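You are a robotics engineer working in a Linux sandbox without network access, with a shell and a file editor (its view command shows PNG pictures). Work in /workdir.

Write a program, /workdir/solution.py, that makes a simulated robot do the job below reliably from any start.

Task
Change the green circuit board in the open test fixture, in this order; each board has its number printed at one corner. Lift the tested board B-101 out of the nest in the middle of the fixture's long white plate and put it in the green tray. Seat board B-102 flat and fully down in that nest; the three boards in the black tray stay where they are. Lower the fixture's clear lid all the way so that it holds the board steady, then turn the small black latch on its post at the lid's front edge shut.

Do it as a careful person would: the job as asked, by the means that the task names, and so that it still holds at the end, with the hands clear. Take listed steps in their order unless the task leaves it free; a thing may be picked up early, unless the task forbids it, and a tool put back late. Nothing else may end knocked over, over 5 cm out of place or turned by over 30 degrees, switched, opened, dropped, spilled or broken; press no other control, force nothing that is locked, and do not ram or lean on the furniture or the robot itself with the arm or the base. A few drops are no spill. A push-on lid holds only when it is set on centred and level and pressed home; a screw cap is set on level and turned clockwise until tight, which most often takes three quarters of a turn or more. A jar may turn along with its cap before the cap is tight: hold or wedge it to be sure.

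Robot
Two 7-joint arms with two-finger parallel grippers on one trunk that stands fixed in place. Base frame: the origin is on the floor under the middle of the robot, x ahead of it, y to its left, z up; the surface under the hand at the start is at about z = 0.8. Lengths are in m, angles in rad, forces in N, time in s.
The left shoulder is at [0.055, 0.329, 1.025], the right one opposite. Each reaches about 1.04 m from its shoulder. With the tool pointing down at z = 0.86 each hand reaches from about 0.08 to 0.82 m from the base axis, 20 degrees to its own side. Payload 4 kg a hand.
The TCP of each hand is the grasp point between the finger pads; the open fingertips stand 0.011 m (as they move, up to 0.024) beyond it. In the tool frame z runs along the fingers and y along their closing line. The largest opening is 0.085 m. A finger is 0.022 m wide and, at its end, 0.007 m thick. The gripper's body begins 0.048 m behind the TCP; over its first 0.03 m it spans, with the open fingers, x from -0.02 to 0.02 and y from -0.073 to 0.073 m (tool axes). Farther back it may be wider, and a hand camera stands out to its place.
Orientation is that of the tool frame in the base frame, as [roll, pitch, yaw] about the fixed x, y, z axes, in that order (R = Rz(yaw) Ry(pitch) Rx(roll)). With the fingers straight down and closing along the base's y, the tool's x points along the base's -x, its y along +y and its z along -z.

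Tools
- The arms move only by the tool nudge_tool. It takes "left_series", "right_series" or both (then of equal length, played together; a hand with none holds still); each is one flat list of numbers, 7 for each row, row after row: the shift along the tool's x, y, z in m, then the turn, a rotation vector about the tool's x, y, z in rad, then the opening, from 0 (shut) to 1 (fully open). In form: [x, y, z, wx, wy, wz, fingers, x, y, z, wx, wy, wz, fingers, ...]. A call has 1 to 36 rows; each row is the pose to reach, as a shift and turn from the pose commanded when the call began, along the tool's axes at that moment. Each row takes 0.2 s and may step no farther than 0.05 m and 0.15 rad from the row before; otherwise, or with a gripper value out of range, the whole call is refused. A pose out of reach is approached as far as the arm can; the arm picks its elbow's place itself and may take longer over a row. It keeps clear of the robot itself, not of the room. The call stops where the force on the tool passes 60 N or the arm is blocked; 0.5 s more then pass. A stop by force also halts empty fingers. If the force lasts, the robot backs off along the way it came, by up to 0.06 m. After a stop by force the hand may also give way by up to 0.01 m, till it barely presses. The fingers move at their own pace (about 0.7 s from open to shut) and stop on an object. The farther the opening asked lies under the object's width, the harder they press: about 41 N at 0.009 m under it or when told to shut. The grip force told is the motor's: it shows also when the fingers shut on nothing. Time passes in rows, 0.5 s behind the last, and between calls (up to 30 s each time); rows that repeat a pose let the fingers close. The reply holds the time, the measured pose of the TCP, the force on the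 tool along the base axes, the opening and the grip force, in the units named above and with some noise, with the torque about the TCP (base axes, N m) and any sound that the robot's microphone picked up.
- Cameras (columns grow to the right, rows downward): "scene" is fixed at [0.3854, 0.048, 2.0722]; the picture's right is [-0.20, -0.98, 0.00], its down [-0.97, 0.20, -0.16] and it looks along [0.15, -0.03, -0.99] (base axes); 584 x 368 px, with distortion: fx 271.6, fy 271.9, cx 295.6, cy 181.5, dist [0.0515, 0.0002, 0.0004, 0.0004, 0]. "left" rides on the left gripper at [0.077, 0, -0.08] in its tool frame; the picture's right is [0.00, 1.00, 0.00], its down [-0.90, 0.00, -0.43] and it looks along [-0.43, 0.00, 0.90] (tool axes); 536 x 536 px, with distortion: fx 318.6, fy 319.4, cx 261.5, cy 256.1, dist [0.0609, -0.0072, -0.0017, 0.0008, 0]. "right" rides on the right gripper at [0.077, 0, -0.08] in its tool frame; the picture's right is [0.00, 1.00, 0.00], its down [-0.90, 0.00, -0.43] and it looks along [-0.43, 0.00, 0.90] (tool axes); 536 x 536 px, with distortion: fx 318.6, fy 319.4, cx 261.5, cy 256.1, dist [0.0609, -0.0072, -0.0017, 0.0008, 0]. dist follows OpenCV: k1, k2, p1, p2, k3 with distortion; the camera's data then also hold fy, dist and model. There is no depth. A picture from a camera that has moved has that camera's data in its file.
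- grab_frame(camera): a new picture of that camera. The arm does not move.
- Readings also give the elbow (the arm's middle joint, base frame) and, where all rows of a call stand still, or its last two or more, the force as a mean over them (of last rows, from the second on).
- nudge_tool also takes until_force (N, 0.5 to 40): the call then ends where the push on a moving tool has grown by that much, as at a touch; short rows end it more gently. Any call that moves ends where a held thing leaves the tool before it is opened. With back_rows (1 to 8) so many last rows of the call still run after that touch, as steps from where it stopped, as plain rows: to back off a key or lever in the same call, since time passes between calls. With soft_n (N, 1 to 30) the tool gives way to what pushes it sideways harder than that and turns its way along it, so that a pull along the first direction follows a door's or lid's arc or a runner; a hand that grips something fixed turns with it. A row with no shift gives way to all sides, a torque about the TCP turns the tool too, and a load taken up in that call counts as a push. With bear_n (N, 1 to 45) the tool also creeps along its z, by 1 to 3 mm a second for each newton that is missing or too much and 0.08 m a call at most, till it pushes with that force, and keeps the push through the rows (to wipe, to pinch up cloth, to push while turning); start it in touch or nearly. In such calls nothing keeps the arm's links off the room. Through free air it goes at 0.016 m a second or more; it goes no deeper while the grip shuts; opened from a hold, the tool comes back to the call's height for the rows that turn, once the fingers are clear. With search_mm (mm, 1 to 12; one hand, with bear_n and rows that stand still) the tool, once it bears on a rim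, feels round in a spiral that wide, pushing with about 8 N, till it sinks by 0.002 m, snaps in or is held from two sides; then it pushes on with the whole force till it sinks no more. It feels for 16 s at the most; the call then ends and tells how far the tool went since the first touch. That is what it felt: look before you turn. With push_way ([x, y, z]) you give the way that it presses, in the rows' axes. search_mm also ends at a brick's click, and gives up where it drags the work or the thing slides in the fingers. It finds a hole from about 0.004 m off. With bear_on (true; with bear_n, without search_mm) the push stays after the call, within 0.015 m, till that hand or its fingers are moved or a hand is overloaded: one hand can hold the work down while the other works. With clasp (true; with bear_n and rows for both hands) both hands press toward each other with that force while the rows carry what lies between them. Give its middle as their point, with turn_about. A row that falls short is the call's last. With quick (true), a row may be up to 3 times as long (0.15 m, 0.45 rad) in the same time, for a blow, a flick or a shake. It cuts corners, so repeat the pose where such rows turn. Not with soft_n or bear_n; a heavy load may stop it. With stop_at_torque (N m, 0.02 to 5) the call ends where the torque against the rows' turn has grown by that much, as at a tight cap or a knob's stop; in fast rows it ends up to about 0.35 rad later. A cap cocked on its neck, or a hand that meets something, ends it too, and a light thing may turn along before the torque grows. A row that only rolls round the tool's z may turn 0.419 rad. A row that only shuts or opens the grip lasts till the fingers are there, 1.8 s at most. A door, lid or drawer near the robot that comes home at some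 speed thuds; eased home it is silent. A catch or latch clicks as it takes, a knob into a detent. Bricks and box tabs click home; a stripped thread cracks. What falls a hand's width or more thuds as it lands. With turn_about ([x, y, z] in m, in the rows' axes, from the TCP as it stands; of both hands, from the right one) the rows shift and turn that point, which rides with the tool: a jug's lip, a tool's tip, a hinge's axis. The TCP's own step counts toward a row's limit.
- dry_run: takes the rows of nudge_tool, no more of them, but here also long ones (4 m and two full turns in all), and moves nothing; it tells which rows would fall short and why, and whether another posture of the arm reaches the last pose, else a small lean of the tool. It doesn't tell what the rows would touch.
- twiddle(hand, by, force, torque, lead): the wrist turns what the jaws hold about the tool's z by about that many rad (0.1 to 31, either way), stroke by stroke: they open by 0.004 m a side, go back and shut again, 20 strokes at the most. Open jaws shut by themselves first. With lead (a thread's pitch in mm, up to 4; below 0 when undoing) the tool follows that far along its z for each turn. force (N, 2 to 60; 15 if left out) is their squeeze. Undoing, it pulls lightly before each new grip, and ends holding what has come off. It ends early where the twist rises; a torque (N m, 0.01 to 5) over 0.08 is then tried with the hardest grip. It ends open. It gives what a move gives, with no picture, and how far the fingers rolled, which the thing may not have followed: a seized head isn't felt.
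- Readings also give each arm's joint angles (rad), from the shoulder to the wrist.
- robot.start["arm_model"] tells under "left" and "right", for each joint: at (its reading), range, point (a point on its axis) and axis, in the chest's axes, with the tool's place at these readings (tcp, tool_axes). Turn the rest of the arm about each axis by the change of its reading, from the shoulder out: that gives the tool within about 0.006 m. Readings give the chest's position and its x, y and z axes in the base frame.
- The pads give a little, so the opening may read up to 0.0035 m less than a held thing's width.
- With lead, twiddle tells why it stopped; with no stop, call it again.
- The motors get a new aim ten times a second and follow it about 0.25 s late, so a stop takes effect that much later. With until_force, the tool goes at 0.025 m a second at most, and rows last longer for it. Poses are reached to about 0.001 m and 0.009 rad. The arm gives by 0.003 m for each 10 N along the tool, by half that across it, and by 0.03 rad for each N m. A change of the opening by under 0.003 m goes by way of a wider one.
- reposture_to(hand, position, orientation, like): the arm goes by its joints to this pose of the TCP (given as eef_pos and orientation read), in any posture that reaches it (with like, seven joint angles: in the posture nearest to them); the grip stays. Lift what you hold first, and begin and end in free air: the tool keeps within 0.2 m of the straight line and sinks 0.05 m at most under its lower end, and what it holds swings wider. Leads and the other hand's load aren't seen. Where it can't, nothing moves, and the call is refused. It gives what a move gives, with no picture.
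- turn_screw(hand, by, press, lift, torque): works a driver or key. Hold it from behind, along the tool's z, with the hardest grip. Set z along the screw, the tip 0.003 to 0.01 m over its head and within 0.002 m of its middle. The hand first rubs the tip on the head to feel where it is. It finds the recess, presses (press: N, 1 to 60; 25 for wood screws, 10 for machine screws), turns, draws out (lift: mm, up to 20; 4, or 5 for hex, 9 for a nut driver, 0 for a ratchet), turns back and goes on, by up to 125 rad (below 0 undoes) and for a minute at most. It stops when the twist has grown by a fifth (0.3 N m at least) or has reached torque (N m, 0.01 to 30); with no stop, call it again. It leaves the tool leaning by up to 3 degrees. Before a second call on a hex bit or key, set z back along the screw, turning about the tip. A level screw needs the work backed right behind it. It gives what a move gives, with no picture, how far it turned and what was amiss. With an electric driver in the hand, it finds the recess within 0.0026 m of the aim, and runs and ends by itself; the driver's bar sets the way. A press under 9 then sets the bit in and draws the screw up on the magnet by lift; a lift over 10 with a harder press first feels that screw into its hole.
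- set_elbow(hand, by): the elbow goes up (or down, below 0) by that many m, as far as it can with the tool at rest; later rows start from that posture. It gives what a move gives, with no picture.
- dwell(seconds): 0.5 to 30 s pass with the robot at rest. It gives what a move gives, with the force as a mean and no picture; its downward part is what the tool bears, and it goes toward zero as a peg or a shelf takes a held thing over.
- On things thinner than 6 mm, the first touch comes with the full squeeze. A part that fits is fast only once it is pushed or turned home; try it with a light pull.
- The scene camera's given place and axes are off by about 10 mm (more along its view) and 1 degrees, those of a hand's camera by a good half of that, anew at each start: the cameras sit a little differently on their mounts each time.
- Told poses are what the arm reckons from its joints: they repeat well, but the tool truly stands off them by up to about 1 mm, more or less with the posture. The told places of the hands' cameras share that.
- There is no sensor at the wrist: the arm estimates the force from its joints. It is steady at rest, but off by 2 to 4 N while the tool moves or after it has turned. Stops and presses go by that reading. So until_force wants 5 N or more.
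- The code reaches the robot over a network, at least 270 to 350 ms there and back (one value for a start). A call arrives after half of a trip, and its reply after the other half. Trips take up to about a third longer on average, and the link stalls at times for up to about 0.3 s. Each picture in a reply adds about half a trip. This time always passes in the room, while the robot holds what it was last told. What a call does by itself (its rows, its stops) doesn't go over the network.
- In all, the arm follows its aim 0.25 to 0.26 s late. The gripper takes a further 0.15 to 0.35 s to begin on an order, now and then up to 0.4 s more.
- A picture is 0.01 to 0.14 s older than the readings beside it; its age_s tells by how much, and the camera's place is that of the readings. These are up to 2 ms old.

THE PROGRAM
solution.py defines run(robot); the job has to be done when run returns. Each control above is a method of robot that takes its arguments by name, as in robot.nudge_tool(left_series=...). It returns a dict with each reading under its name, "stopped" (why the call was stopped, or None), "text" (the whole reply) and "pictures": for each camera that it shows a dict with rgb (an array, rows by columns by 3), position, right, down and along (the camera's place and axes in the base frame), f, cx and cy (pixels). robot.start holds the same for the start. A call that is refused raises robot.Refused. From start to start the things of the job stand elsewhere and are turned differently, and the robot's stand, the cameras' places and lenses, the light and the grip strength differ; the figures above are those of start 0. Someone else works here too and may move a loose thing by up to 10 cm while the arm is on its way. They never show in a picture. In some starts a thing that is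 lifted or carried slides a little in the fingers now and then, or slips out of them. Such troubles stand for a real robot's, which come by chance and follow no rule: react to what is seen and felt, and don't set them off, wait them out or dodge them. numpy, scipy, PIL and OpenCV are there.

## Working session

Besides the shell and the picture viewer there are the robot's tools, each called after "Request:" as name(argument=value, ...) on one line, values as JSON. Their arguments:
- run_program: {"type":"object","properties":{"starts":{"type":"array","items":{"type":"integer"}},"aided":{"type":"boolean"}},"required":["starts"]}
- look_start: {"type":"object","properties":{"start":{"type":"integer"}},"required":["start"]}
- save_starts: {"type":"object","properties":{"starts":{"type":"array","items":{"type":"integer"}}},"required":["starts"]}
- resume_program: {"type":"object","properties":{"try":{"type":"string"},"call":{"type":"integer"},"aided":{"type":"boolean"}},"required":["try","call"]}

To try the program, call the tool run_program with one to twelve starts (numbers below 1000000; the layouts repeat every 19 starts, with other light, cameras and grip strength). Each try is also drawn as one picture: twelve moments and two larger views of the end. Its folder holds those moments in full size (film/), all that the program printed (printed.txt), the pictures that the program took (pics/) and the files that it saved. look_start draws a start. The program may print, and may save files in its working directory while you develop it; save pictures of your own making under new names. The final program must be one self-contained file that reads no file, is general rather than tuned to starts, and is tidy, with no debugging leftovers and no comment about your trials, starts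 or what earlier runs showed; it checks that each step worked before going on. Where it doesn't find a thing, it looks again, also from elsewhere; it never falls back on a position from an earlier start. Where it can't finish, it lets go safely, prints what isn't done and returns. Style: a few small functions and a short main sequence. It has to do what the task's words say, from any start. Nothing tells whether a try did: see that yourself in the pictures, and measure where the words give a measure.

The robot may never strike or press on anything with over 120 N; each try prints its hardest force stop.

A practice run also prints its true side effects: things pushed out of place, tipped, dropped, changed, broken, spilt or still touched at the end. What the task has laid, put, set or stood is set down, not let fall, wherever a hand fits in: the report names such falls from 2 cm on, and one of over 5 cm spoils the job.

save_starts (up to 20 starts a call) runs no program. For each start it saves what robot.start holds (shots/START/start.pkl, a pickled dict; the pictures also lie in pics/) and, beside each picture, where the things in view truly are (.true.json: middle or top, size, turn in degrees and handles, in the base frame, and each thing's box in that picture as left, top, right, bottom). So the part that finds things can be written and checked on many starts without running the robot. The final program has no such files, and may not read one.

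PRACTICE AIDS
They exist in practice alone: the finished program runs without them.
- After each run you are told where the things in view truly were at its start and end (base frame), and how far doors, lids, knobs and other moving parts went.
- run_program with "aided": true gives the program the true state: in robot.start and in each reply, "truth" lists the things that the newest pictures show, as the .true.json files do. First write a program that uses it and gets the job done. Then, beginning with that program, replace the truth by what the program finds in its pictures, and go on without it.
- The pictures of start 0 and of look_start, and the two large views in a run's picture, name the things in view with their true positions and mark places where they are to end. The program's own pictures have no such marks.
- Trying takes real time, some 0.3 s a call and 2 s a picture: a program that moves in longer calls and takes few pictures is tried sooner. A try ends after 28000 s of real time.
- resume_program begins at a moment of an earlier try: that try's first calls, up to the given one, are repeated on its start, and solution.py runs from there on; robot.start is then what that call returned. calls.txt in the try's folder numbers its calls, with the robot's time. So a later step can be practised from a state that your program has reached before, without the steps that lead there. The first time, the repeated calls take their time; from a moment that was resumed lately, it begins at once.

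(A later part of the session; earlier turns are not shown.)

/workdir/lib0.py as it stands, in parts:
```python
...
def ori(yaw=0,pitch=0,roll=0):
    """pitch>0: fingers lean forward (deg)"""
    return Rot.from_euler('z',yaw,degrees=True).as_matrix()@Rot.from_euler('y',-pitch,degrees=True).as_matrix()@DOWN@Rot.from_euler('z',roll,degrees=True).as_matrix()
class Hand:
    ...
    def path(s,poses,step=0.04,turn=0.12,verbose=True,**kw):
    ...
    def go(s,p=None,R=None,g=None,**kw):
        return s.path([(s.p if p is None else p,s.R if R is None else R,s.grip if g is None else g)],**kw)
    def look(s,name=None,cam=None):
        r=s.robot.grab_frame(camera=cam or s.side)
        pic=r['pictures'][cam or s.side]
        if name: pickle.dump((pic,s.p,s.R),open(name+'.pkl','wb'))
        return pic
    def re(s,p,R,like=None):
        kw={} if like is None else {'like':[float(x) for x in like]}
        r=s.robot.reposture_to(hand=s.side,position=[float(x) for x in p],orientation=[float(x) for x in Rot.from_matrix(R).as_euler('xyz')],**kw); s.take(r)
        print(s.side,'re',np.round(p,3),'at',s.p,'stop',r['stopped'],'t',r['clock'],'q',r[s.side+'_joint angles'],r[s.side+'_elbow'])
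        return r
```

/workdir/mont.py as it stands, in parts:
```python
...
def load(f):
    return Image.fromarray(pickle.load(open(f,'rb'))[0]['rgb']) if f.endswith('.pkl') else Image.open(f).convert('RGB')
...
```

View /workdir/pics/m1.png

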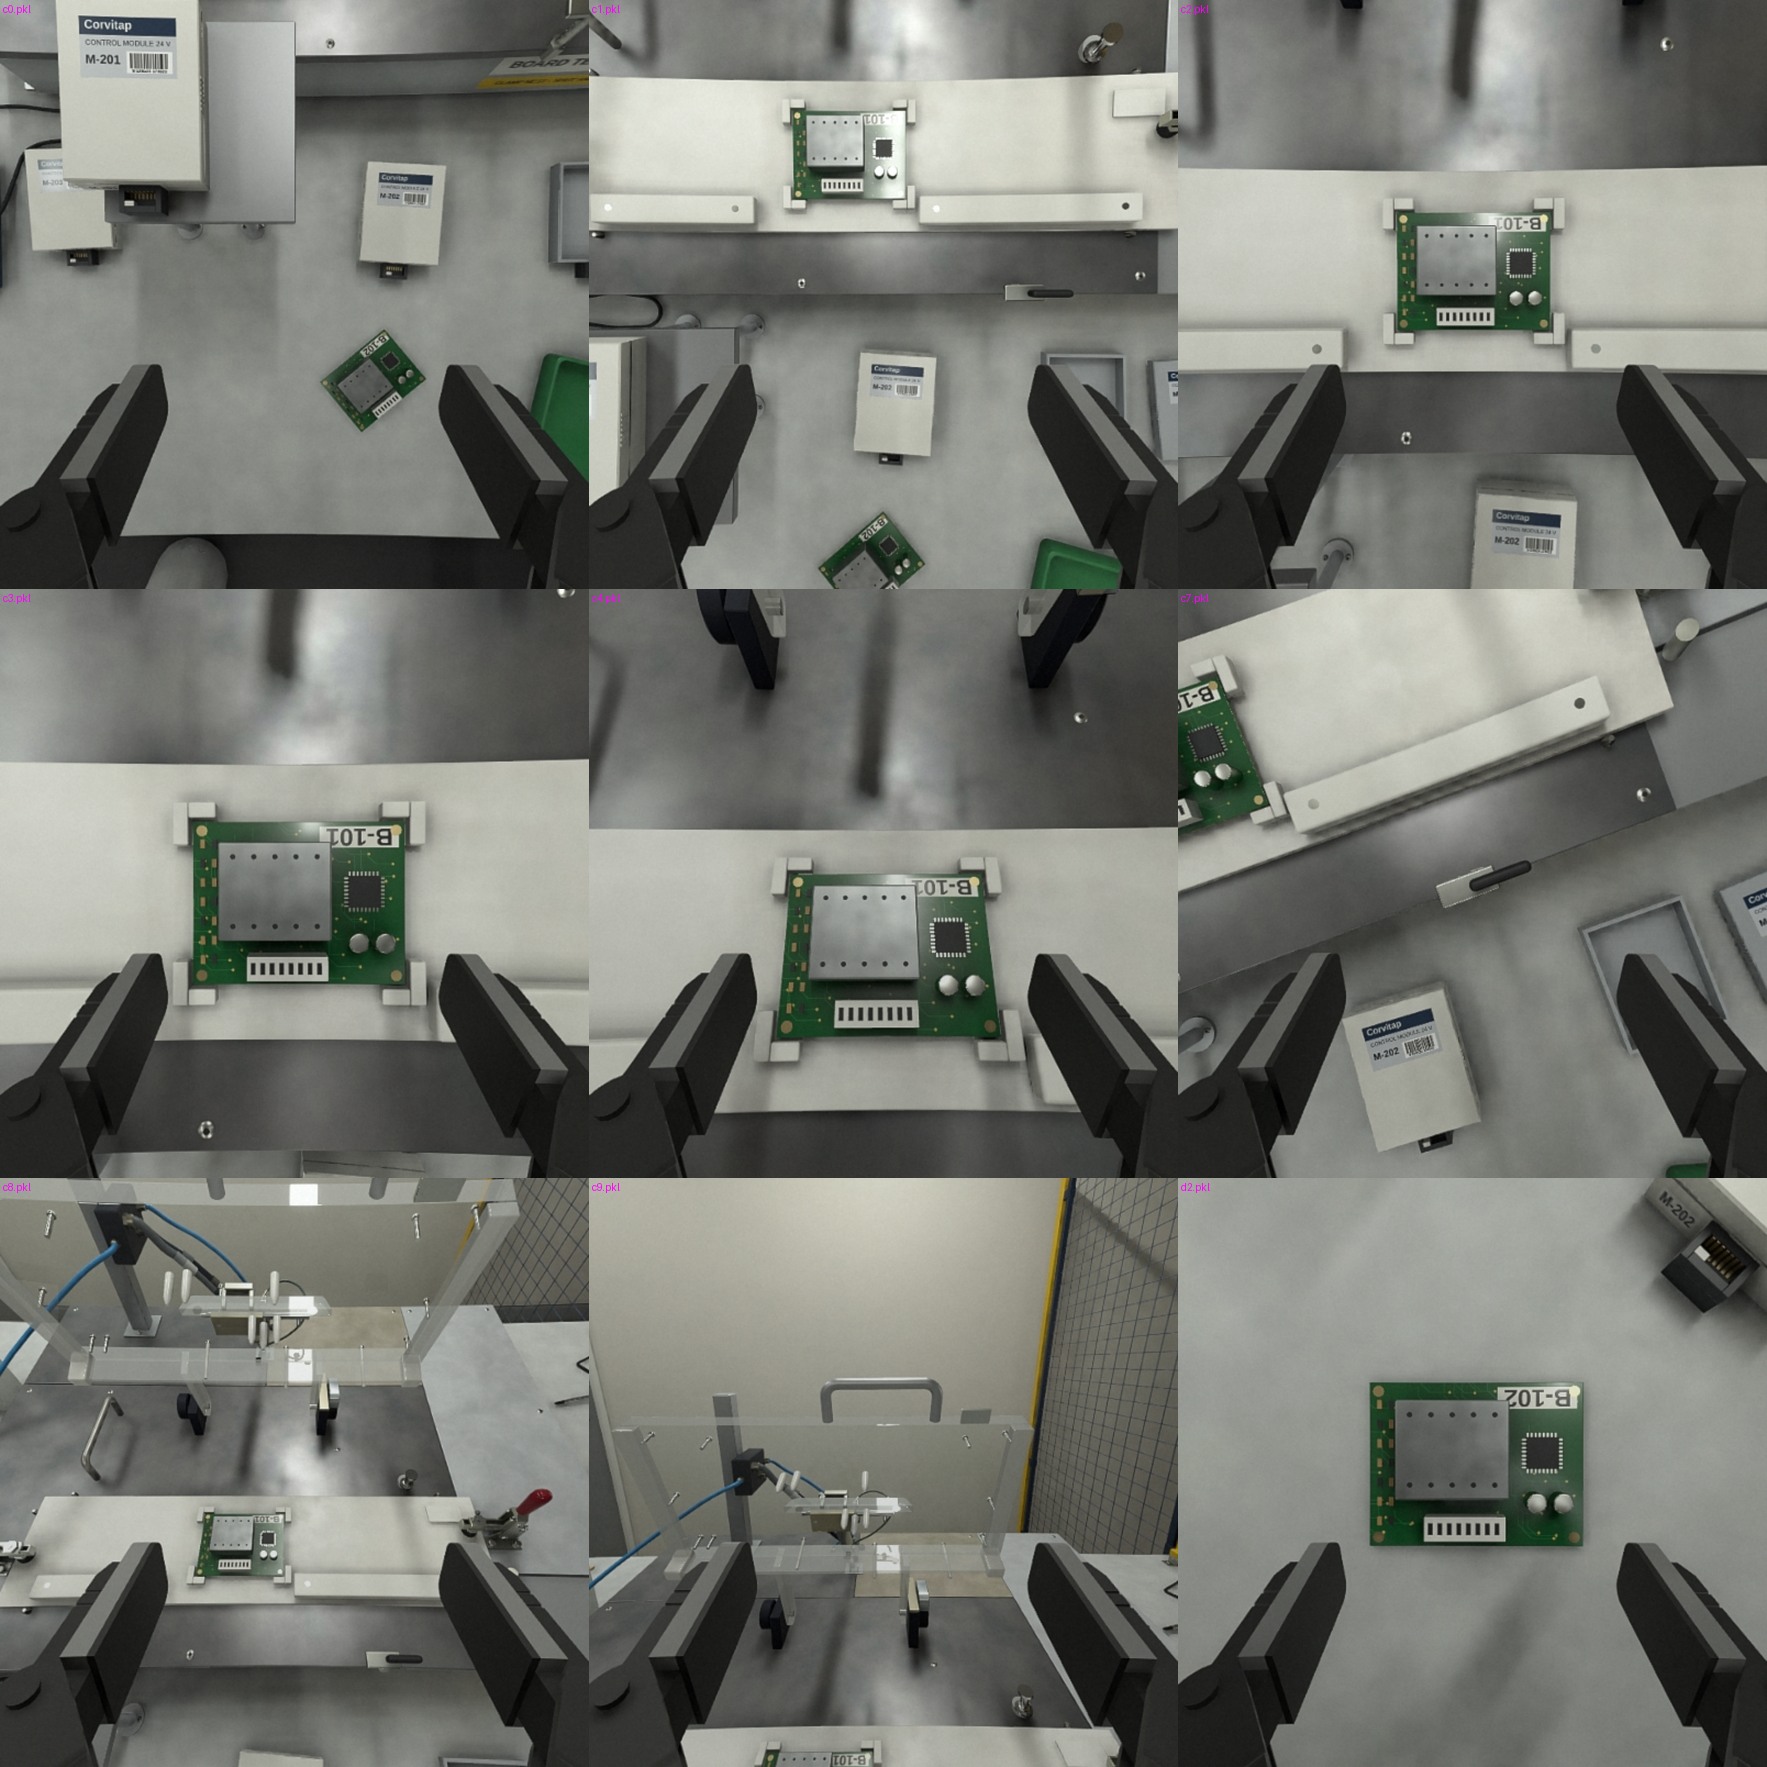

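```bash
cd /workdir; python3 -c "
import pickle,cv2,numpy as np
for n in ['c3','d2']:
    pic,p,R=pickle.load(open(f'runs/003_start0/{n}.pkl','rb'))
    print({k:v for k,v in pic.items() if k!='rgb'},p,R)
im=pickle.load(open(f'runs/003_start0/d2.pkl','rb'))[0]['rgb']
c=cv2.resize(im[170:350,160:385],None,fx=6,fy=6,interpolation=cv2.INTER_CUBIC)
cv2.imwrite('pics/z.png',c[...,::-1])
"
```

```text
{'position': array([0.7554, 0.1271, 1.065 ]), 'right': array([-1.7e-03, -1.0e+00,  1.0e-04]), 'down': array([-1.    ,  0.0017,  0.0056]), 'along': array([-5.6e-03, -1.0e-04, -1.0e+00]), 'f': 318.6, 'cx': 261.5, 'cy': 256.1, 'fy': 319.4, 'dist': array([ 0.0609, -0.0072, -0.0017,  0.0008,  0.    ]), 'model': 'radial', 'age_s': 0.112} [0.7198 0.1267 0.9602] [[ 9.04751663e-01  2.52434538e-04  4.25939390e-01]
 [ 0.00000000e+00 -9.99999824e-01  5.92653555e-04]
 [ 4.25939465e-01 -5.36204290e-04 -9.04751504e-01]]
{'position': array([0.323 , 0.1116, 0.964 ]), 'right': array([ 6.389e-01, -7.693e-01,  5.000e-04]), 'down': array([-0.7693, -0.6388,  0.0067]), 'along': array([-0.0049, -0.0047, -1.    ]), 'f': 318.6, 'cx': 261.5, 'cy': 256.1, 'fy': 319.4, 'dist': array([ 0.0609, -0.0072, -0.0017,  0.0008,  0.    ]), 'model': 'radial', 'age_s': 0.129} [0.2954 0.0889 0.859 ] [[ 0.6943895   0.6414015   0.32623201]
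 [ 0.5813241  -0.76720403  0.27103553]
 [ 0.42412911  0.00144231 -0.90560058]]
```

View /workdir/pics/z.png

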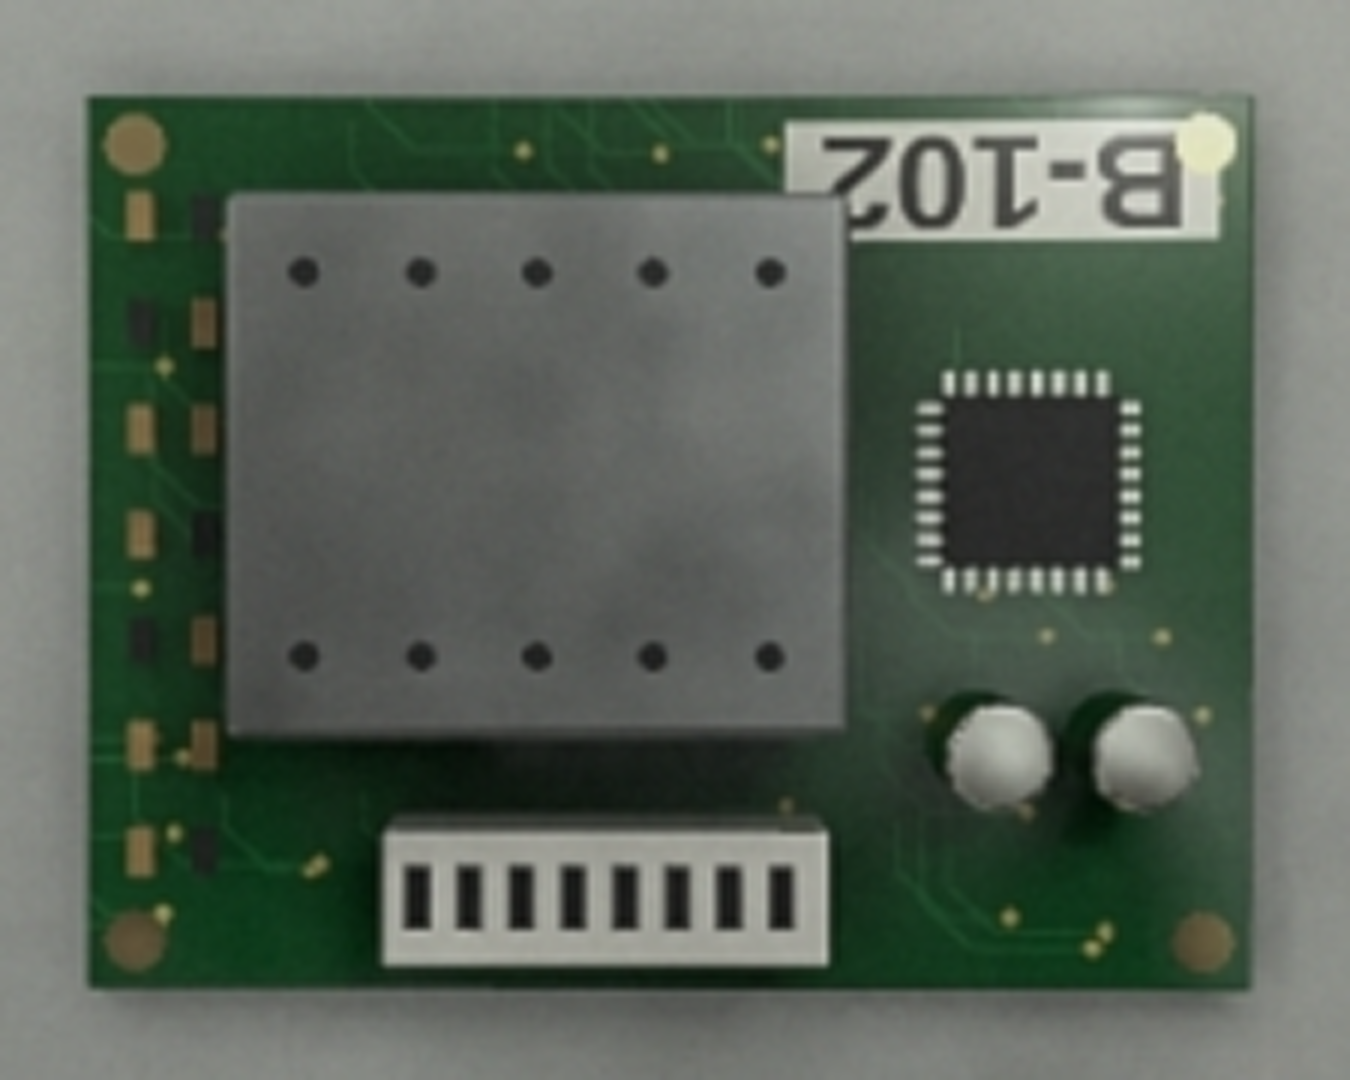

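```bash
cd /workdir; cat > vis0.py <<'E'
import numpy as np, cv2, pickle
from scipy.spatial.transform import Rotation as Rot
from scipy.optimize import least_squares
from scipy.ndimage import map_coordinates, gaussian_filter
def T(R=np.eye(3),p=(0,0,0)):
    M=np.eye(4);M[:3,:3]=R;M[:3,3]=p;return M
def exp6(x): return T(Rot.from_rotvec(x[3:6]).as_matrix(),x[:3])
inv=np.linalg.inv
def camT(pic):
    return T(Rot.from_matrix(np.column_stack([pic['right'],pic['down'],pic['along']])).as_matrix(),pic['position'])
def proj(pic,M,P):
    X=P@M[:3,:3].T+M[:3,3]; x,y=X[...,0]/X[...,2],X[...,1]/X[...,2]
    k1,k2,p1,p2,k3=pic['dist']; r2=x*x+y*y; s=1+r2*(k1+r2*(k2+r2*k3))
    return np.stack([pic['f']*(x*s+2*p1*x*y+p2*(r2+2*x*x))+pic['cx'],pic['fy']*(y*s+p1*(r2+2*y*y)+2*p2*x*y)+pic['cy']],-1)
def rect(x,y,z,dx,dy,sign,n=None):
    P=[];N=[]
    for a,(h,l) in enumerate(((dx/2,dy/2),(dy/2,dx/2))):
        k=n[a] if n else 1
        for s in(-1,1):
            for t in (np.arange(k)+.5)/k*2-1:
                o=[s*h,t*l*0.9] if a==0 else [t*l*0.9,s*h]
                P.append([x+o[0],y+o[1],z]); N.append([s*(a==0),s*(a==1),0,sign])
    return np.c_[np.array(P)/1000,N]
def disc(x,y,z,r,sign,n=8):
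    a=np.arange(n)*2*np.pi/n
    return np.c_[np.c_[x+r*np.cos(a),y+r*np.sin(a),np.full(n,z)]/1000,np.cos(a),np.sin(a),np.zeros(n),np.full(n,sign)]
G0=dict(bx=72,by=94,px=32.2,py=43.2,pr=2.5,cx=6,cy=10.1,cz=18,cdx=39,cdy=44.7,hx=6,hy=10.1,hp=8.4,hr=13.9,hrad=1.1,kx=-26.9,ky=5.15,kz=10.6,kdx=10.5,kdy=33.9,sx=-26.9,sy=5.6,sp=3.96,sdx=5,sdy=2,chx=4.9,chy=-28.7,chz=3,chd=14)
def board(g):
    parts=[rect(0,0,1.6,g['bx'],g['by'],1,(24,18)),rect(g['cx'],g['cy'],g['cz'],g['cdx'],g['cdy'],-1,(10,10)),rect(g['kx'],g['ky'],g['kz'],g['kdx'],g['kdy'],-1,(8,3)),rect(g['chx'],g['chy'],g['chz'],g['chd'],g['chd'],1,(4,4))]
    parts+=[disc(a*g['px'],b*g['py'],1.6,g['pr'],-1) for a in(-1,1) for b in(-1,1)]
    parts+=[disc(g['hx']+a*g['hr'],g['hy']+k*g['hp'],g['cz'],g['hrad'],1,4) for a in(-1,1) for k in range(-2,3)]
    parts+=[rect(g['sx'],g['sy']+(k-3.5)*g['sp'],g['kz'],g['sdx'],g['sdy'],1,(1,2)) for k in range(8)]
    return np.vstack(parts),np.concatenate([np.full(len(p),i) for i,p in enumerate(parts)])
def edges(pic,gray,M,E,reach):
    uv=proj(pic,M,E[:,:3]); tan=np.cross([0,0,1.],E[:,3:6])
    t=proj(pic,M,E[:,:3]+1e-4*tan)-uv; t/=np.linalg.norm(t,axis=1)[:,None]; n=np.c_[-t[:,1],t[:,0]]
    n*=np.sign(((proj(pic,M,E[:,:3]+1e-4*E[:,3:6])-uv)*n).sum(1))[:,None]
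    s=np.arange(-reach-1,reach+1.01,0.5)
    q=uv[:,None]+s[None,:,None]*n[:,None]
    v=map_coordinates(gray,[q[...,1],q[...,0]],order=3,mode='nearest')
    g=(v[:,2:]-v[:,:-2])*E[:,6:7]; s=s[1:-1]
    k=np.argmax((g*np.exp(-0.5*(s/reach)**2))[:,1:-1],1)+1; i=np.arange(len(k))
    for _ in range(2):
        k=np.clip(k+(g[i,k+1]>g[i,k])*1-(g[i,k-1]>g[i,k])*1,1,len(s)-2)
    a,b,c=g[i,k-1],g[i,k],g[i,k+1]
    ok=(b>=a)&(b>=c)&(b>5)
    d=s[k]+0.25*(a-c)/np.minimum(a-2*b+c,-1e-6)
    return uv+n*d[:,None],n,ok
def fit(pic,M,E,ids):
    gray=gaussian_filter(pic['rgb'].astype(float).mean(2),0.6)
    for reach,sel in ((20,ids<1),(8,ids<3),(4,ids<3),(2,ids>=0),(1.5,ids>=0)):
        e=E[sel]; q,n,ok=edges(pic,gray,M,e,reach)
        f=lambda x:np.r_[((proj(pic,M@exp6(x),e[ok,:3])-q[ok])*n[ok]).sum(1),x[3:5]*(100 if reach>10 else 1)]
        r=least_squares(f,np.zeros(6),loss='cauchy',f_scale=reach/5,x_scale=[1e-3]*3+[1e-2]*3); M=M@exp6(r.x)
    return M,q,n,ok,r.fun[:-2]
E
cat > ba.py <<'E'
from vis0 import *
np.set_printoptions(precision=2,suppress=True,linewidth=200)
B={'n':T(np.eye(3),[0.742,0.127,0.9]),'t':T(Rot.from_euler('z',40,degrees=True).as_matrix(),[0.322,0.111,0.8])}
V=[('003_start0/c%d'%k,'n') for k in(1,2,3,4,5,6)]+[('003_start0/d%d'%k,'t') for k in range(10)]+[('002_start0/a4','n'),('002_start0/a9','t')]
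g=dict(G0);X=np.zeros(6);X[2]=0.006
keys=[k for k in g if k not in('by',)]
for rnd in range(3):
    E,ids=board(g);obs=[]
    for f,b in V:
        pic=pickle.load(open(f'runs/{f}.pkl','rb'))[0]
        M,q,n,ok,res=fit(pic,inv(camT(pic)@exp6(X))@B[b],E,ids)
        obs.append((pic,b,M,q,n,ok))
        if rnd==2:
            D=inv(B[b])@camT(pic)@exp6(X)@M
            print(f,ok.mean().round(2),np.median(abs(res)).round(2),D[:3,3]*1000,Rot.from_matrix(D[:3,:3]).as_rotvec(degrees=True))
    def f1(x):
        gg=dict(g,**dict(zip(keys,x[:len(keys)])));E,_=board(gg)
        return np.concatenate([((proj(pic,M@exp6(x[len(keys)+6*i:][:6]/1000),E[ok,:3])-q[ok])*n[ok]).sum(1) for i,(pic,b,M,q,n,ok) in enumerate(obs)])
    r=least_squares(f1,np.r_[[g[k] for k in keys],np.zeros(6*len(obs))],loss='cauchy',f_scale=0.2,max_nfev=15)
    g.update(zip(keys,r.x));E,ids=board(g)
    Ms=[o[2]@exp6(r.x[len(keys)+6*i:][:6]/1000) for i,o in enumerate(obs)]
    C=np.array([[a,b,0] for a in(-.036,.036) for b in(-.047,.047)])
    def f2(x):
        out=[]
        for (pic,b,*_),M in zip(obs,Ms):
            d=x[6:10] if b=='n' else x[10:14]
            D=inv(B[b]@exp6(np.r_[d[:3],0,0,d[3]]))@camT(pic)@exp6(x[:6])@M
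            out.append((C@D[:3,:3].T+D[:3,3]-C).ravel()*1000)
        return np.concatenate(out)
    r2=least_squares(f2,np.r_[X,np.zeros(8)],loss='soft_l1',x_scale=1e-3);X=r2.x[:6]
    print('X',r2.x*1000,'rms',r2.fun.std())
print({k:round(float(v),2) for k,v in g.items()})
pickle.dump((g,X),open('geom.pkl','wb'))
E
time python3 ba.py
```

```text
X [ -4.31  -1.9    6.19   1.04   0.1   31.96   0.44   0.21   0.6  -29.39   0.05  -0.38   0.83 -36.63] rms 9.72602738856794
X [ -4.12  -2.06   6.24  -0.08  -2.01  31.86   0.46   0.3    0.56 -30.02   0.06  -0.16   0.75 -35.01] rms 6.1502268509401885
003_start0/c1 0.88 0.12 [ 1.33 -3.49  1.12] [-0.57 -0.09 -1.86]
003_start0/c2 0.94 0.09 [ 0.15 -0.5   0.66] [-0.26 -0.05 -1.79]
003_start0/c3 0.97 0.08 [0.16 0.16 0.6 ] [-0.2   0.18 -1.82]
003_start0/c4 0.96 0.1 [0.36 0.89 0.75] [ 0.44 -0.12 -1.71]
003_start0/c5 0.95 0.07 [0.68 0.17 0.68] [-0.01 -0.07 -1.77]
003_start0/c6 0.96 0.08 [-0.32  0.46  0.66] [-0.04  0.07 -1.83]
003_start0/d0 0.99 0.09 [-0.13 -0.43  0.57] [-0.23  0.45 -2.09]
003_start0/d1 1.0 0.07 [-0.02 -0.35  0.7 ] [-0.14  0.18 -2.12]
003_start0/d2 0.99 0.07 [ 0.02 -0.35  0.88] [-0.29  0.2  -2.14]
003_start0/d3 0.96 0.12 [ 0.04 -0.22  0.97] [-0.65  0.12 -2.03]
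003_start0/d4 0.97 0.1 [ 0.18 -0.15  0.7 ] [ 0.44  0.05 -2.04]
003_start0/d5 0.95 0.07 [ 0.2  -0.23  0.93] [-0.21  0.15 -2.12]
003_start0/d6 0.95 0.08 [ 0.31 -0.13  0.53] [ 0.01  0.32 -2.1 ]
003_start0/d7 0.99 0.08 [ 0.11 -0.44  0.64] [-0.29  0.33 -2.07]
003_start0/d8 0.99 0.06 [-0.1   0.04  0.78] [-0.15  0.08 -2.09]
003_start0/d9 0.99 0.07 [-0.01  0.04  0.87] [-0.11  0.15 -2.1 ]
002_start0/a4 0.85 0.12 [ 0.52 -0.7   1.25] [ 0.62 -0.37 -1.62]
002_start0/a9 0.94 0.09 [-0.09 -0.78  1.01] [-0.08 -0.33 -2.14]
X [-4.07 -2.09  5.92 -0.49 -3.63  2.75  0.28 -0.02  1.12 -2.68  0.14 -0.14  1.09 -7.83] rms 0.1838123304059144
{'bx': 72.02, 'by': 94.0, 'px': 32.1, 'py': 43.11, 'pr': 2.41, 'cx': 5.9, 'cy': 10.12, 'cz': 17.04, 'cdx': 39.44, 'cdy': 45.12, 'hx': 5.96, 'hy': 9.96, 'hp': 8.51, 'hr': 14.0, 'hrad': 1.0, 'kx': -27.01, 'ky': 4.99, 'kz': 10.06, 'kdx': 10.27, 'kdy': 34.25, 'sx': -27.01, 'sy': 5.49, 'sp': 4.0, 'sdx': 4.91, 'sdy': 1.91, 'chx': 4.99, 'chy': -29.06, 'chz': 2.67, 'chd': 14.13}
real	0m14.562s
user	0m19.828s
sys	0m0.132s
```

```bash
cd /workdir; sed -i 's/^g=dict(G0);X=np.zeros(6);X\[2\]=0.006/g,X=pickle.load(open("geom.pkl","rb"))/; s/range(3):/range(2):/; s/rnd==2/rnd==9/' ba.py; python3 ba.py
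cat > ortho.py <<'E'
from vis0 import *
g,X=pickle.load(open('/workdir/geom.pkl','rb'))
def ortho(f,O,U,V,ur,vr,sc,X=X,grid=10):
    """plane O+u*U+v*V (mm ranges), columns u, rows v"""
    pic=pickle.load(open(f'/workdir/runs/{f}.pkl','rb'))[0]
    u,v=np.meshgrid(np.arange(ur[0],ur[1],1/sc),np.arange(vr[0],vr[1],1/sc))
    P=np.array(O)+(u[...,None]*np.array(U)+v[...,None]*np.array(V))/1000
    uv=proj(pic,inv(camT(pic)@exp6(X)),P).astype(np.float32)
    im=cv2.remap(pic['rgb'],uv[...,0],uv[...,1],cv2.INTER_CUBIC)[...,::-1].copy()
    for a in range(int(np.ceil(ur[0]/grid))*grid,ur[1],grid):
        for b in range(int(np.ceil(vr[0]/grid))*grid,vr[1],grid):
            cv2.circle(im,(int((a-ur[0])*sc),int((b-vr[0])*sc)),1,(0,0,255),-1)
        cv2.putText(im,str(a),(int((a-ur[0])*sc)-6,10),0,0.35,(255,0,255))
    for b in range(int(np.ceil(vr[0]/grid))*grid,vr[1],grid): cv2.putText(im,str(b),(0,int((b-vr[0])*sc)+4),0,0.35,(255,0,255))
    return im
E
cat > t2.py <<'E'
from ortho import *
a=np.radians(72); r=np.array([-np.cos(a),0,np.sin(a)]); n=np.array([np.sin(a),0,np.cos(a)])
O=np.array([0.935,0.127,0.92])+n*0.013
A=np.vstack([ortho(f,O,[0,-1,0],-r,(-20,170),(-335,-260),4.4) for f in ('003_start0/c9','002_start0/a1','002_start0/a2')])
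B1=np.vstack([ortho(f,[0.627,-0.015,z],[0,-1,0],[-1,0,0],(-40,40),(-15,15),10,grid=5) for f,z in (('003_start0/c7',0.94),('003_start0/c1',0.94))]+[ortho('002_start0/a8',[0.624,-0.015,0.9],[0,-1,0],[0,0,-1],(-40,40),(-55,-16),10,grid=5)])
cv2.imwrite('pics/z.png',np.hstack([A,B1]))
E
python3 t2.py
```

```text
X [-3.95 -2.22  5.95 -1.52 -4.92  3.97  0.24  0.06  1.1  -3.84  0.1   0.02  1.04 -7.58] rms 1.7775059326696658
X [-3.95 -2.21  5.95 -1.5  -4.92  3.98  0.25  0.06  1.1  -3.84  0.1   0.02  1.04 -7.59] rms 1.7773826160680117
{'bx': 72.01, 'by': 94.0, 'px': 32.1, 'py': 43.11, 'pr': 2.41, 'cx': 5.9, 'cy': 10.12, 'cz': 17.03, 'cdx': 39.46, 'cdy': 45.12, 'hx': 5.96, 'hy': 9.96, 'hp': 8.51, 'hr': 14.0, 'hrad': 1.0, 'kx': -27.02, 'ky': 4.99, 'kz': 10.05, 'kdx': 10.27, 'kdy': 34.25, 'sx': -27.01, 'sy': 5.49, 'sp': 4.0, 'sdx': 4.91, 'sdy': 1.91, 'chx': 4.99, 'chy': -29.07, 'chz': 2.65, 'chd': 14.13}
```

View /workdir/pics/z.png

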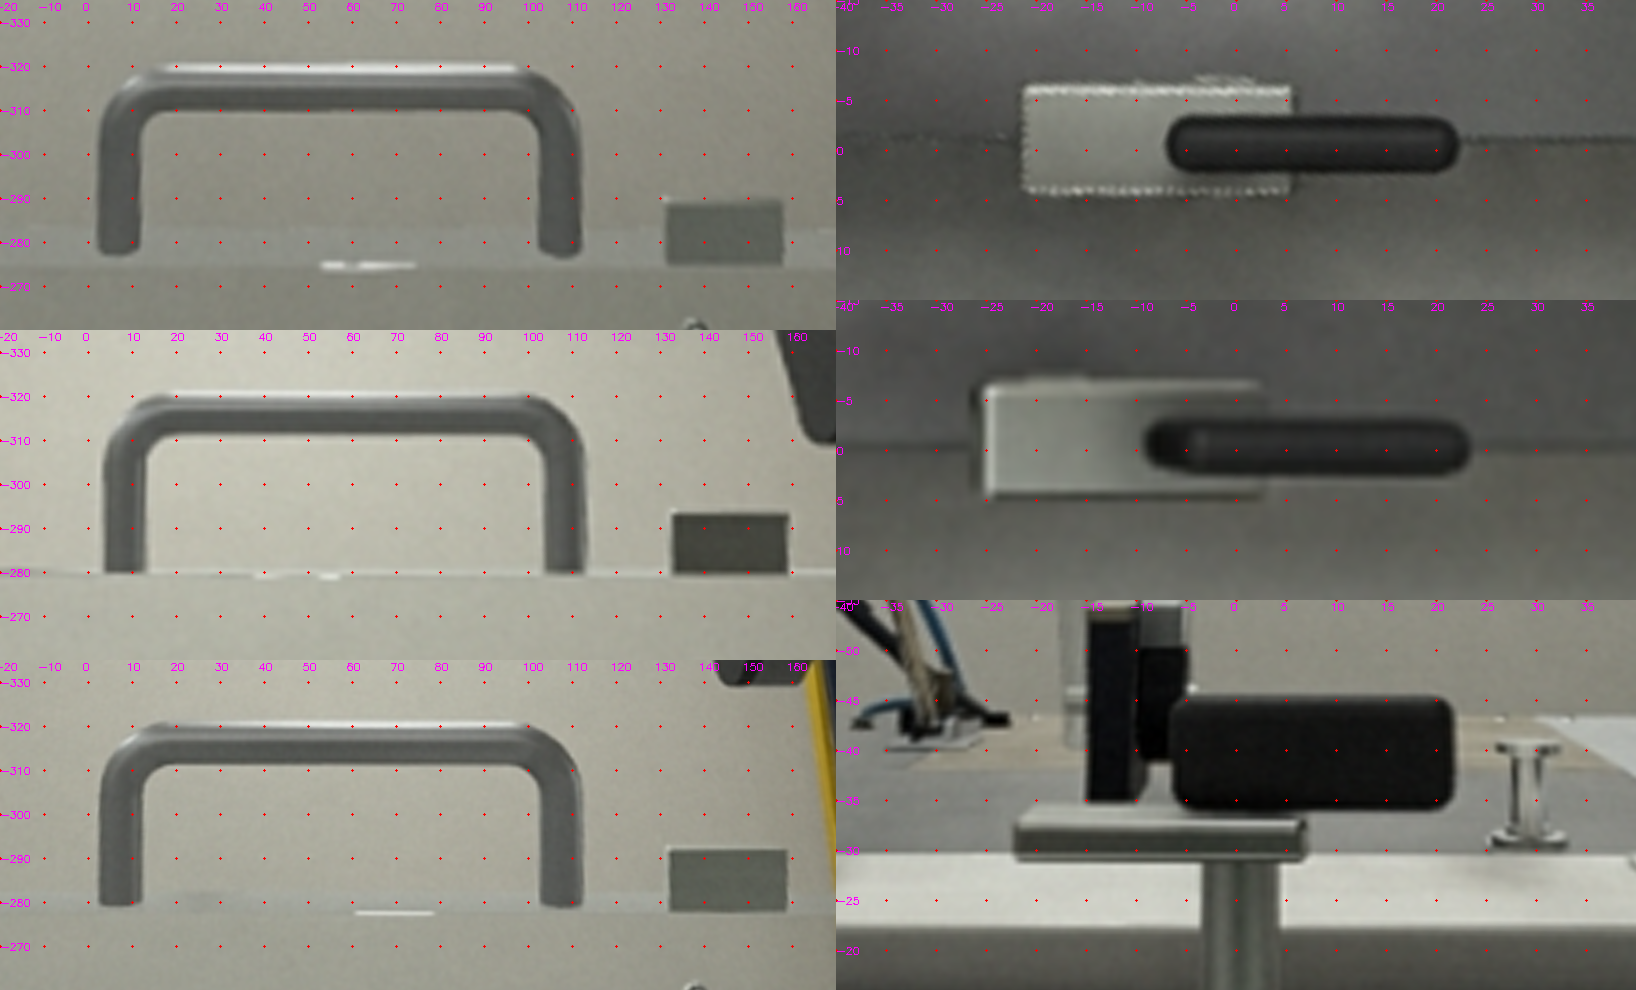

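```bash
cd /workdir; cat > ex3.py <<'E'
def Rz(a): return Rot.from_euler('z',a,degrees=True).as_matrix()
def run(robot):
    L=Hand(robot,'left');Rr=Hand(robot,'right')
    N=np.array([0.742,0.127,0.9]);G=np.array([0,0.010,0.031]);up=np.array([0,0,1.])
    R0=ori(0,25,180);OP=0.062/0.085
    L.re([0.45,0.15,1.10],R0,like=[0.3,0.3,0,1.7,0,1.0,0.3])
    L.go(N+G+[-0.03,0,0.09],R0,OP); L.go(N+G+up*0.03); L.go(N+G,until_force=10); L.look('g0')
    r=L.go(g=0.0); print(r['left_grip_force']); L.look('g1')
    L.go(N+G+up*0.04); L.look('g2')
    L.go(N+G+up*0.08); L.look('g3')
    Tr=np.array([0.256,-0.127,0.803]); Rt=Rz(76-90)
    L.path([([0.55,0.09,1.0],R0,0),(Tr+Rt@G+up*0.06,Rt@R0,0)]); L.look('g4')
    L.go(Tr+Rt@G+up*0.008); r=L.go(Tr+Rt@G-up*0.005,until_force=6); print(r['text'][-400:])
    L.go(g=OP); L.go(L.p+up*0.1); L.look('g5')
    B=np.array([0.322,0.111,0.8]);Rb=Rz(40)
    L.go(B+Rb@G+up*0.1,Rb@R0); L.go(B+Rb@G+up*0.02); L.go(B+Rb@G,until_force=10); L.look('g6'); L.go(g=0.0); L.look('g7')
    L.go(L.p+up*0.08); L.path([([0.5,0.1,0.98],R0,0),(N+G+[-0.05,0,0.05],R0,0)]); L.look('g8')
    L.go(N+G+up*0.02,R0); L.go(N+G+up*0.015,R0); L.look('g9'); L.go(N+G-up*0.004,R0,until_force=8); L.look('g10'); L.go(g=OP); L.go(L.p+up*0.05); L.look('g11')
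    L.go([0.6,0.1,1.1])
    def bar(a):
        a=np.radians(a); return N+[0.193,-0.057,0.02]+0.3155*np.array([-np.cos(a),0,np.sin(a)])+0.013*np.array([np.sin(a),0,np.cos(a)])
    RL=ori(0,65,90); print(RL)
    L.go(bar(72)-RL[:,2]*0.10,RL,0.3); L.look('h0')
    L.go(bar(72)-RL[:,2]*0.04,RL); L.look('h1')
    L.go(bar(72)-RL[:,2]*0.008,RL,until_force=8); L.look('h2')
    r=L.go(g=0.007/0.085); print(r['left_grip_force']); L.look('h3')
    for a in (60,45,30,15):
        L.path([(bar(b)-RL[:,2]*0.008,RL,L.grip) for b in np.linspace(a+(12 if a==60 else 15),a,6)[1:]]); r=robot.dwell(seconds=0.5); print(a,r['left_contact_force'],r['left_finger_gap'],r['left_grip_force'])
        if a==30:
            L.go(g=0.25); robot.dwell(seconds=2); L.look('h4'); L.go(g=0.007/0.085)
    for a in (10,5,3,2,1,0,-0.5,-1):
        r=L.go(bar(a)-RL[:,2]*0.008,RL); print(r['text'].split('\n')[-1]); r=robot.dwell(seconds=0.5); print(a,r['left_contact_force'],r['left_finger_gap'],r['left_grip_force'])
    L.look('h5'); L.go(bar(0)-RL[:,2]*0.008,RL,0.3); robot.dwell(seconds=2); L.look('h6')
    L.go(L.p-RL[:,2]*0.05); L.look('h7'); L.go([0.55,0.05,1.05]); L.go([0.62,0.05,1.05],R0,1); L.look('h8'); L.go([0.60,0.0,1.0],R0,1); L.look('h9'); L.go([0.72,0.127,1.0],R0,1); L.look('h10')
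E
cat lib0.py ex3.py > solution.py
```

```text
(no output)
```

Request:
run_program(starts=[0])

```text
start 0: the program ran to its end; ended at 125 s after 85 calls; force stops 0; side effects: board was dragged, not carried; picture: runs/004_start0/film.png
truly, at the start (base frame, m): circuit board middle [0.742, 0.127, 0.909], turned 90.0 degrees; green tray top [0.256, -0.127, 0.803], turned 76.0 degrees; circuit board middle [0.322, 0.111, 0.809], turned 130.0 degrees; board nest top [0.742, 0.127, 0.9], turned 90.0 degrees; acrylic fixture lid middle [0.889, 0.119, 1.099], turned to 72.0 degrees (shut 0.0, open 72.0); lid latch middle [0.627, -0.016, 0.936], turned to 90.0 degrees (shut 0.0, open 90.0); module cover middle [0.548, 0.299, 0.979], turned 90.0 degrees; electronics module middle [0.54, 0.299, 0.971], turned 90.0 degrees; circuit board middle [0.474, -0.435, 0.813], turned 87.0 degrees; module cover middle [0.52, 0.435, 0.818], turned 93.0 degrees; grey case cover middle [0.5, -0.235, 0.806], turned 94.0 degrees; programming plug middle [0.45, 0.545, 0.847], turned 90.0 degrees; electronics module middle [0.512, 0.435, 0.81], turned 93.0 degrees; circuit board middle [0.567, -0.435, 0.813], turned 93.0 degrees; board tray middle [0.52, -0.495, 0.811], turned 90.0 degrees; programming lead middle [0.572, 0.473, 0.813]
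truly, at the end (base frame, m): circuit board middle [0.742, 0.128, 0.909], turned 90.0 degrees; green tray top [0.259, -0.113, 0.803], turned 76.0 degrees; circuit board middle [0.255, 0.086, 0.809], turned 127.0 degrees; board nest top [0.742, 0.127, 0.9], turned 90.0 degrees; acrylic fixture lid middle [0.751, 0.119, 0.931], turned to -0.0 degrees (shut 0.0, open 72.0); lid latch middle [0.627, -0.016, 0.936], turned to 90.0 degrees (shut 0.0, open 90.0); sprung pressure fingers middle [0.741, 0.117, 0.919], slid to 0.0014 (shut 0.0, open 0.003); white nest plate middle [0.742, 0.113, 0.9], turned 90.0 degrees; air cylinder barrel middle [0.854, 0.123, 0.95], turned to 0.0 degrees (shut 0.0, open -40.0); module cover middle [0.548, 0.299, 0.979], turned 90.0 degrees; console-side clamp arm middle [0.73, 0.373, 0.915], turned to 0.0 degrees (shut 0.0, open 90.0); console-side clamp lever middle [0.73, 0.393, 0.955], turned to -0.0 degrees (shut 0.0, open 58.0); air cylinder rod middle [0.991, 0.118, 0.919], slid to -0.0 (shut 0.0, open 0.06); module cover middle [0.505, 0.085, 0.818], turned 86.0 degrees; tray-side clamp arm middle [0.76, -0.144, 0.915], turned to 0.0 degrees (shut 0.0, open 90.0); electronics module middle [0.497, 0.086, 0.81], turned 86.0 degrees
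truly, parts that move: acrylic fixture lid turns from 0 (shut) to 72 (open) degrees: 72 at the start, -0 to 72 on the way, -0 at the end; lid latch turns from 0 (shut) to 90 (open) degrees: 90 at the start, 90 to 90 on the way, 90 at the end; console-side clamp lever turns from 0 (shut) to 58 (open) degrees: -0 at the start, -0 to -0 on the way, -0 at the end; sprung pressure fingers slides from 0 (shut) to 3 (open) mm: -0 at the start, -0 to 1.4 on the way, 1.4 at the end; console-side clamp arm turns from 0 (shut) to 90 (open) degrees: 0 at the start, 0 to 0 on the way, 0 at the end; air cylinder barrel turns from 0 (shut) to -40 (open) degrees: -34.5 at the start, -34.5 to 0 on the way, 0 at the end; tray-side clamp arm turns from 0 (shut) to 90 (open) degrees: 0 at the start, 0 to 0 on the way, 0 at the end; tray-side clamp lever turns from 0 (shut) to 58 (open) degrees: -0 at the start, -0 to -0 on the way, -0 at the end
xes: [[1.0, 0.0, -0.0003], [0.0, 1.0, -0.0001], [0.0003, 0.0001, 1.0]]
2 [3.5, 2.3, -1.1] 0.0096 11.1
left to [0.6125 0.07   0.9419] at [0.613  0.07   0.9416] rot err [-0.002  0.     0.004] F [ 5.5  1.7 -1.3] gap 0.0096 stop None t 94.7 q [1.485, 0.948, 1.134, 2.121, -0.082, -0.368, -2.466] pics []
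chest axes: [[1.0, 0.0, -0.0004], [0.0, 1.0, -0.0001], [0.0004, 0.0001, 1.0]]
1 [6.2, 1.8, -1.4] 0.0096 10.9
left to [0.6122 0.07   0.9364] at [0.6127 0.07   0.939 ] rot err [0.    0.003 0.003] F [4.1 2.  1.4] gap 0.0096 stop None t 97.0 q [1.484, 0.958, 1.129, 2.124, -0.091, -0.379, -2.466] pics []
chest axes: [[1.0, 0.0, -0.0002], [0.0, 1.0, -0.0001], [0.0002, 0.0001, 1.0]]
0 [4.4, 2.1, 1.7] 0.0096 10.6
left to [0.6121 0.07   0.9336] at [0.6125 0.0698 0.9365] rot err [ 0.005  0.003 -0.005] F [5.3 2.8 0.7] gap 0.01 stop None t 99.2 q [1.485, 0.965, 1.127, 2.122, -0.103, -0.375, -2.471] pics []
chest axes: [[1.0, 0.0, -0.0002], [0.0, 1.0, -0.0001], [0.0002, 0.0001, 1.0]]
-0.5 [5.2, 2.7, 1.0] 0.01 11.3
left to [0.6121 0.07   0.9309] at [0.6124 0.0698 0.9364] rot err [0.007 0.007 0.004] F [ 1.4  3.6 13. ] gap 0.0096 stop None t 101.5 q [1.489, 0.979, 1.145, 2.129, -0.047, -0.393, -2.532] pics []
chest axes: [[1.0, 0.0, 0.0001], [0.0, 1.0, -0.0001], [-0.0001, 0.0001, 1.0]]
-1 [1.0, 3.5, 13.4] 0.0096 11.1
left to [0.6122 0.07   0.9364] at [0.6089 0.0669 0.9292] rot err [-0.    -0.007  0.004] F [ 0.  -1.7  3.9] gap 0.0259 stop None t 105.6 q [1.494, 0.984, 1.133, 2.124, -0.058, -0.375, -2.524] pics []
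left to [0.5636 0.0669 0.9503] at [0.5625 0.0695 0.9465] rot err [-0.004 -0.007 -0.004] F [-1.3 -1.1  0.8] gap 0.0255 stop None t 110.8 q [1.637, 0.927, 1.204, 2.222, -0.096, -0.337, -2.482] pics []
left to [0.55 0.05 1.05] at [0.5494 0.0496 1.0502] rot err [ 0.001 -0.002  0.002] F [-1.3 -0.4  1.7] gap 0.0255 stop None t 115.8 q [1.326, 0.368, 0.522, 2.086, -1.433, -0.623, -0.794] pics []
left to [0.62 0.05 1.05] at [0.6214 0.0505 1.0495] rot err [-0.003 -0.001 -0.004] F [-2.   0.7  1.2] gap 0.0851 stop None t 120.1 q [0.269, 0.574, -0.56, 1.241, -2.499, -1.122, 2.231] pics []
left to [0.6 0.  1. ] at [ 5.9960e-01 -1.0000e-03  1.0003e+00] rot err [-0.     0.005 -0.004] F [-1.8  0.5  2. ] gap 0.0851 stop None t 121.9 q [0.387, 0.63, -0.531, 1.309, -2.421, -1.047, 2.053] pics []
left to [0.72  0.127 1.   ] at [0.7205 0.127  0.9995] rot err [ 0.001 -0.006  0.001] F [-2.1  0.8  0.1] gap 0.0851 stop None t 124.1 q [0.096, 0.742, -0.565, 1.114, -2.487, -1.038, 2.435] pics []
```

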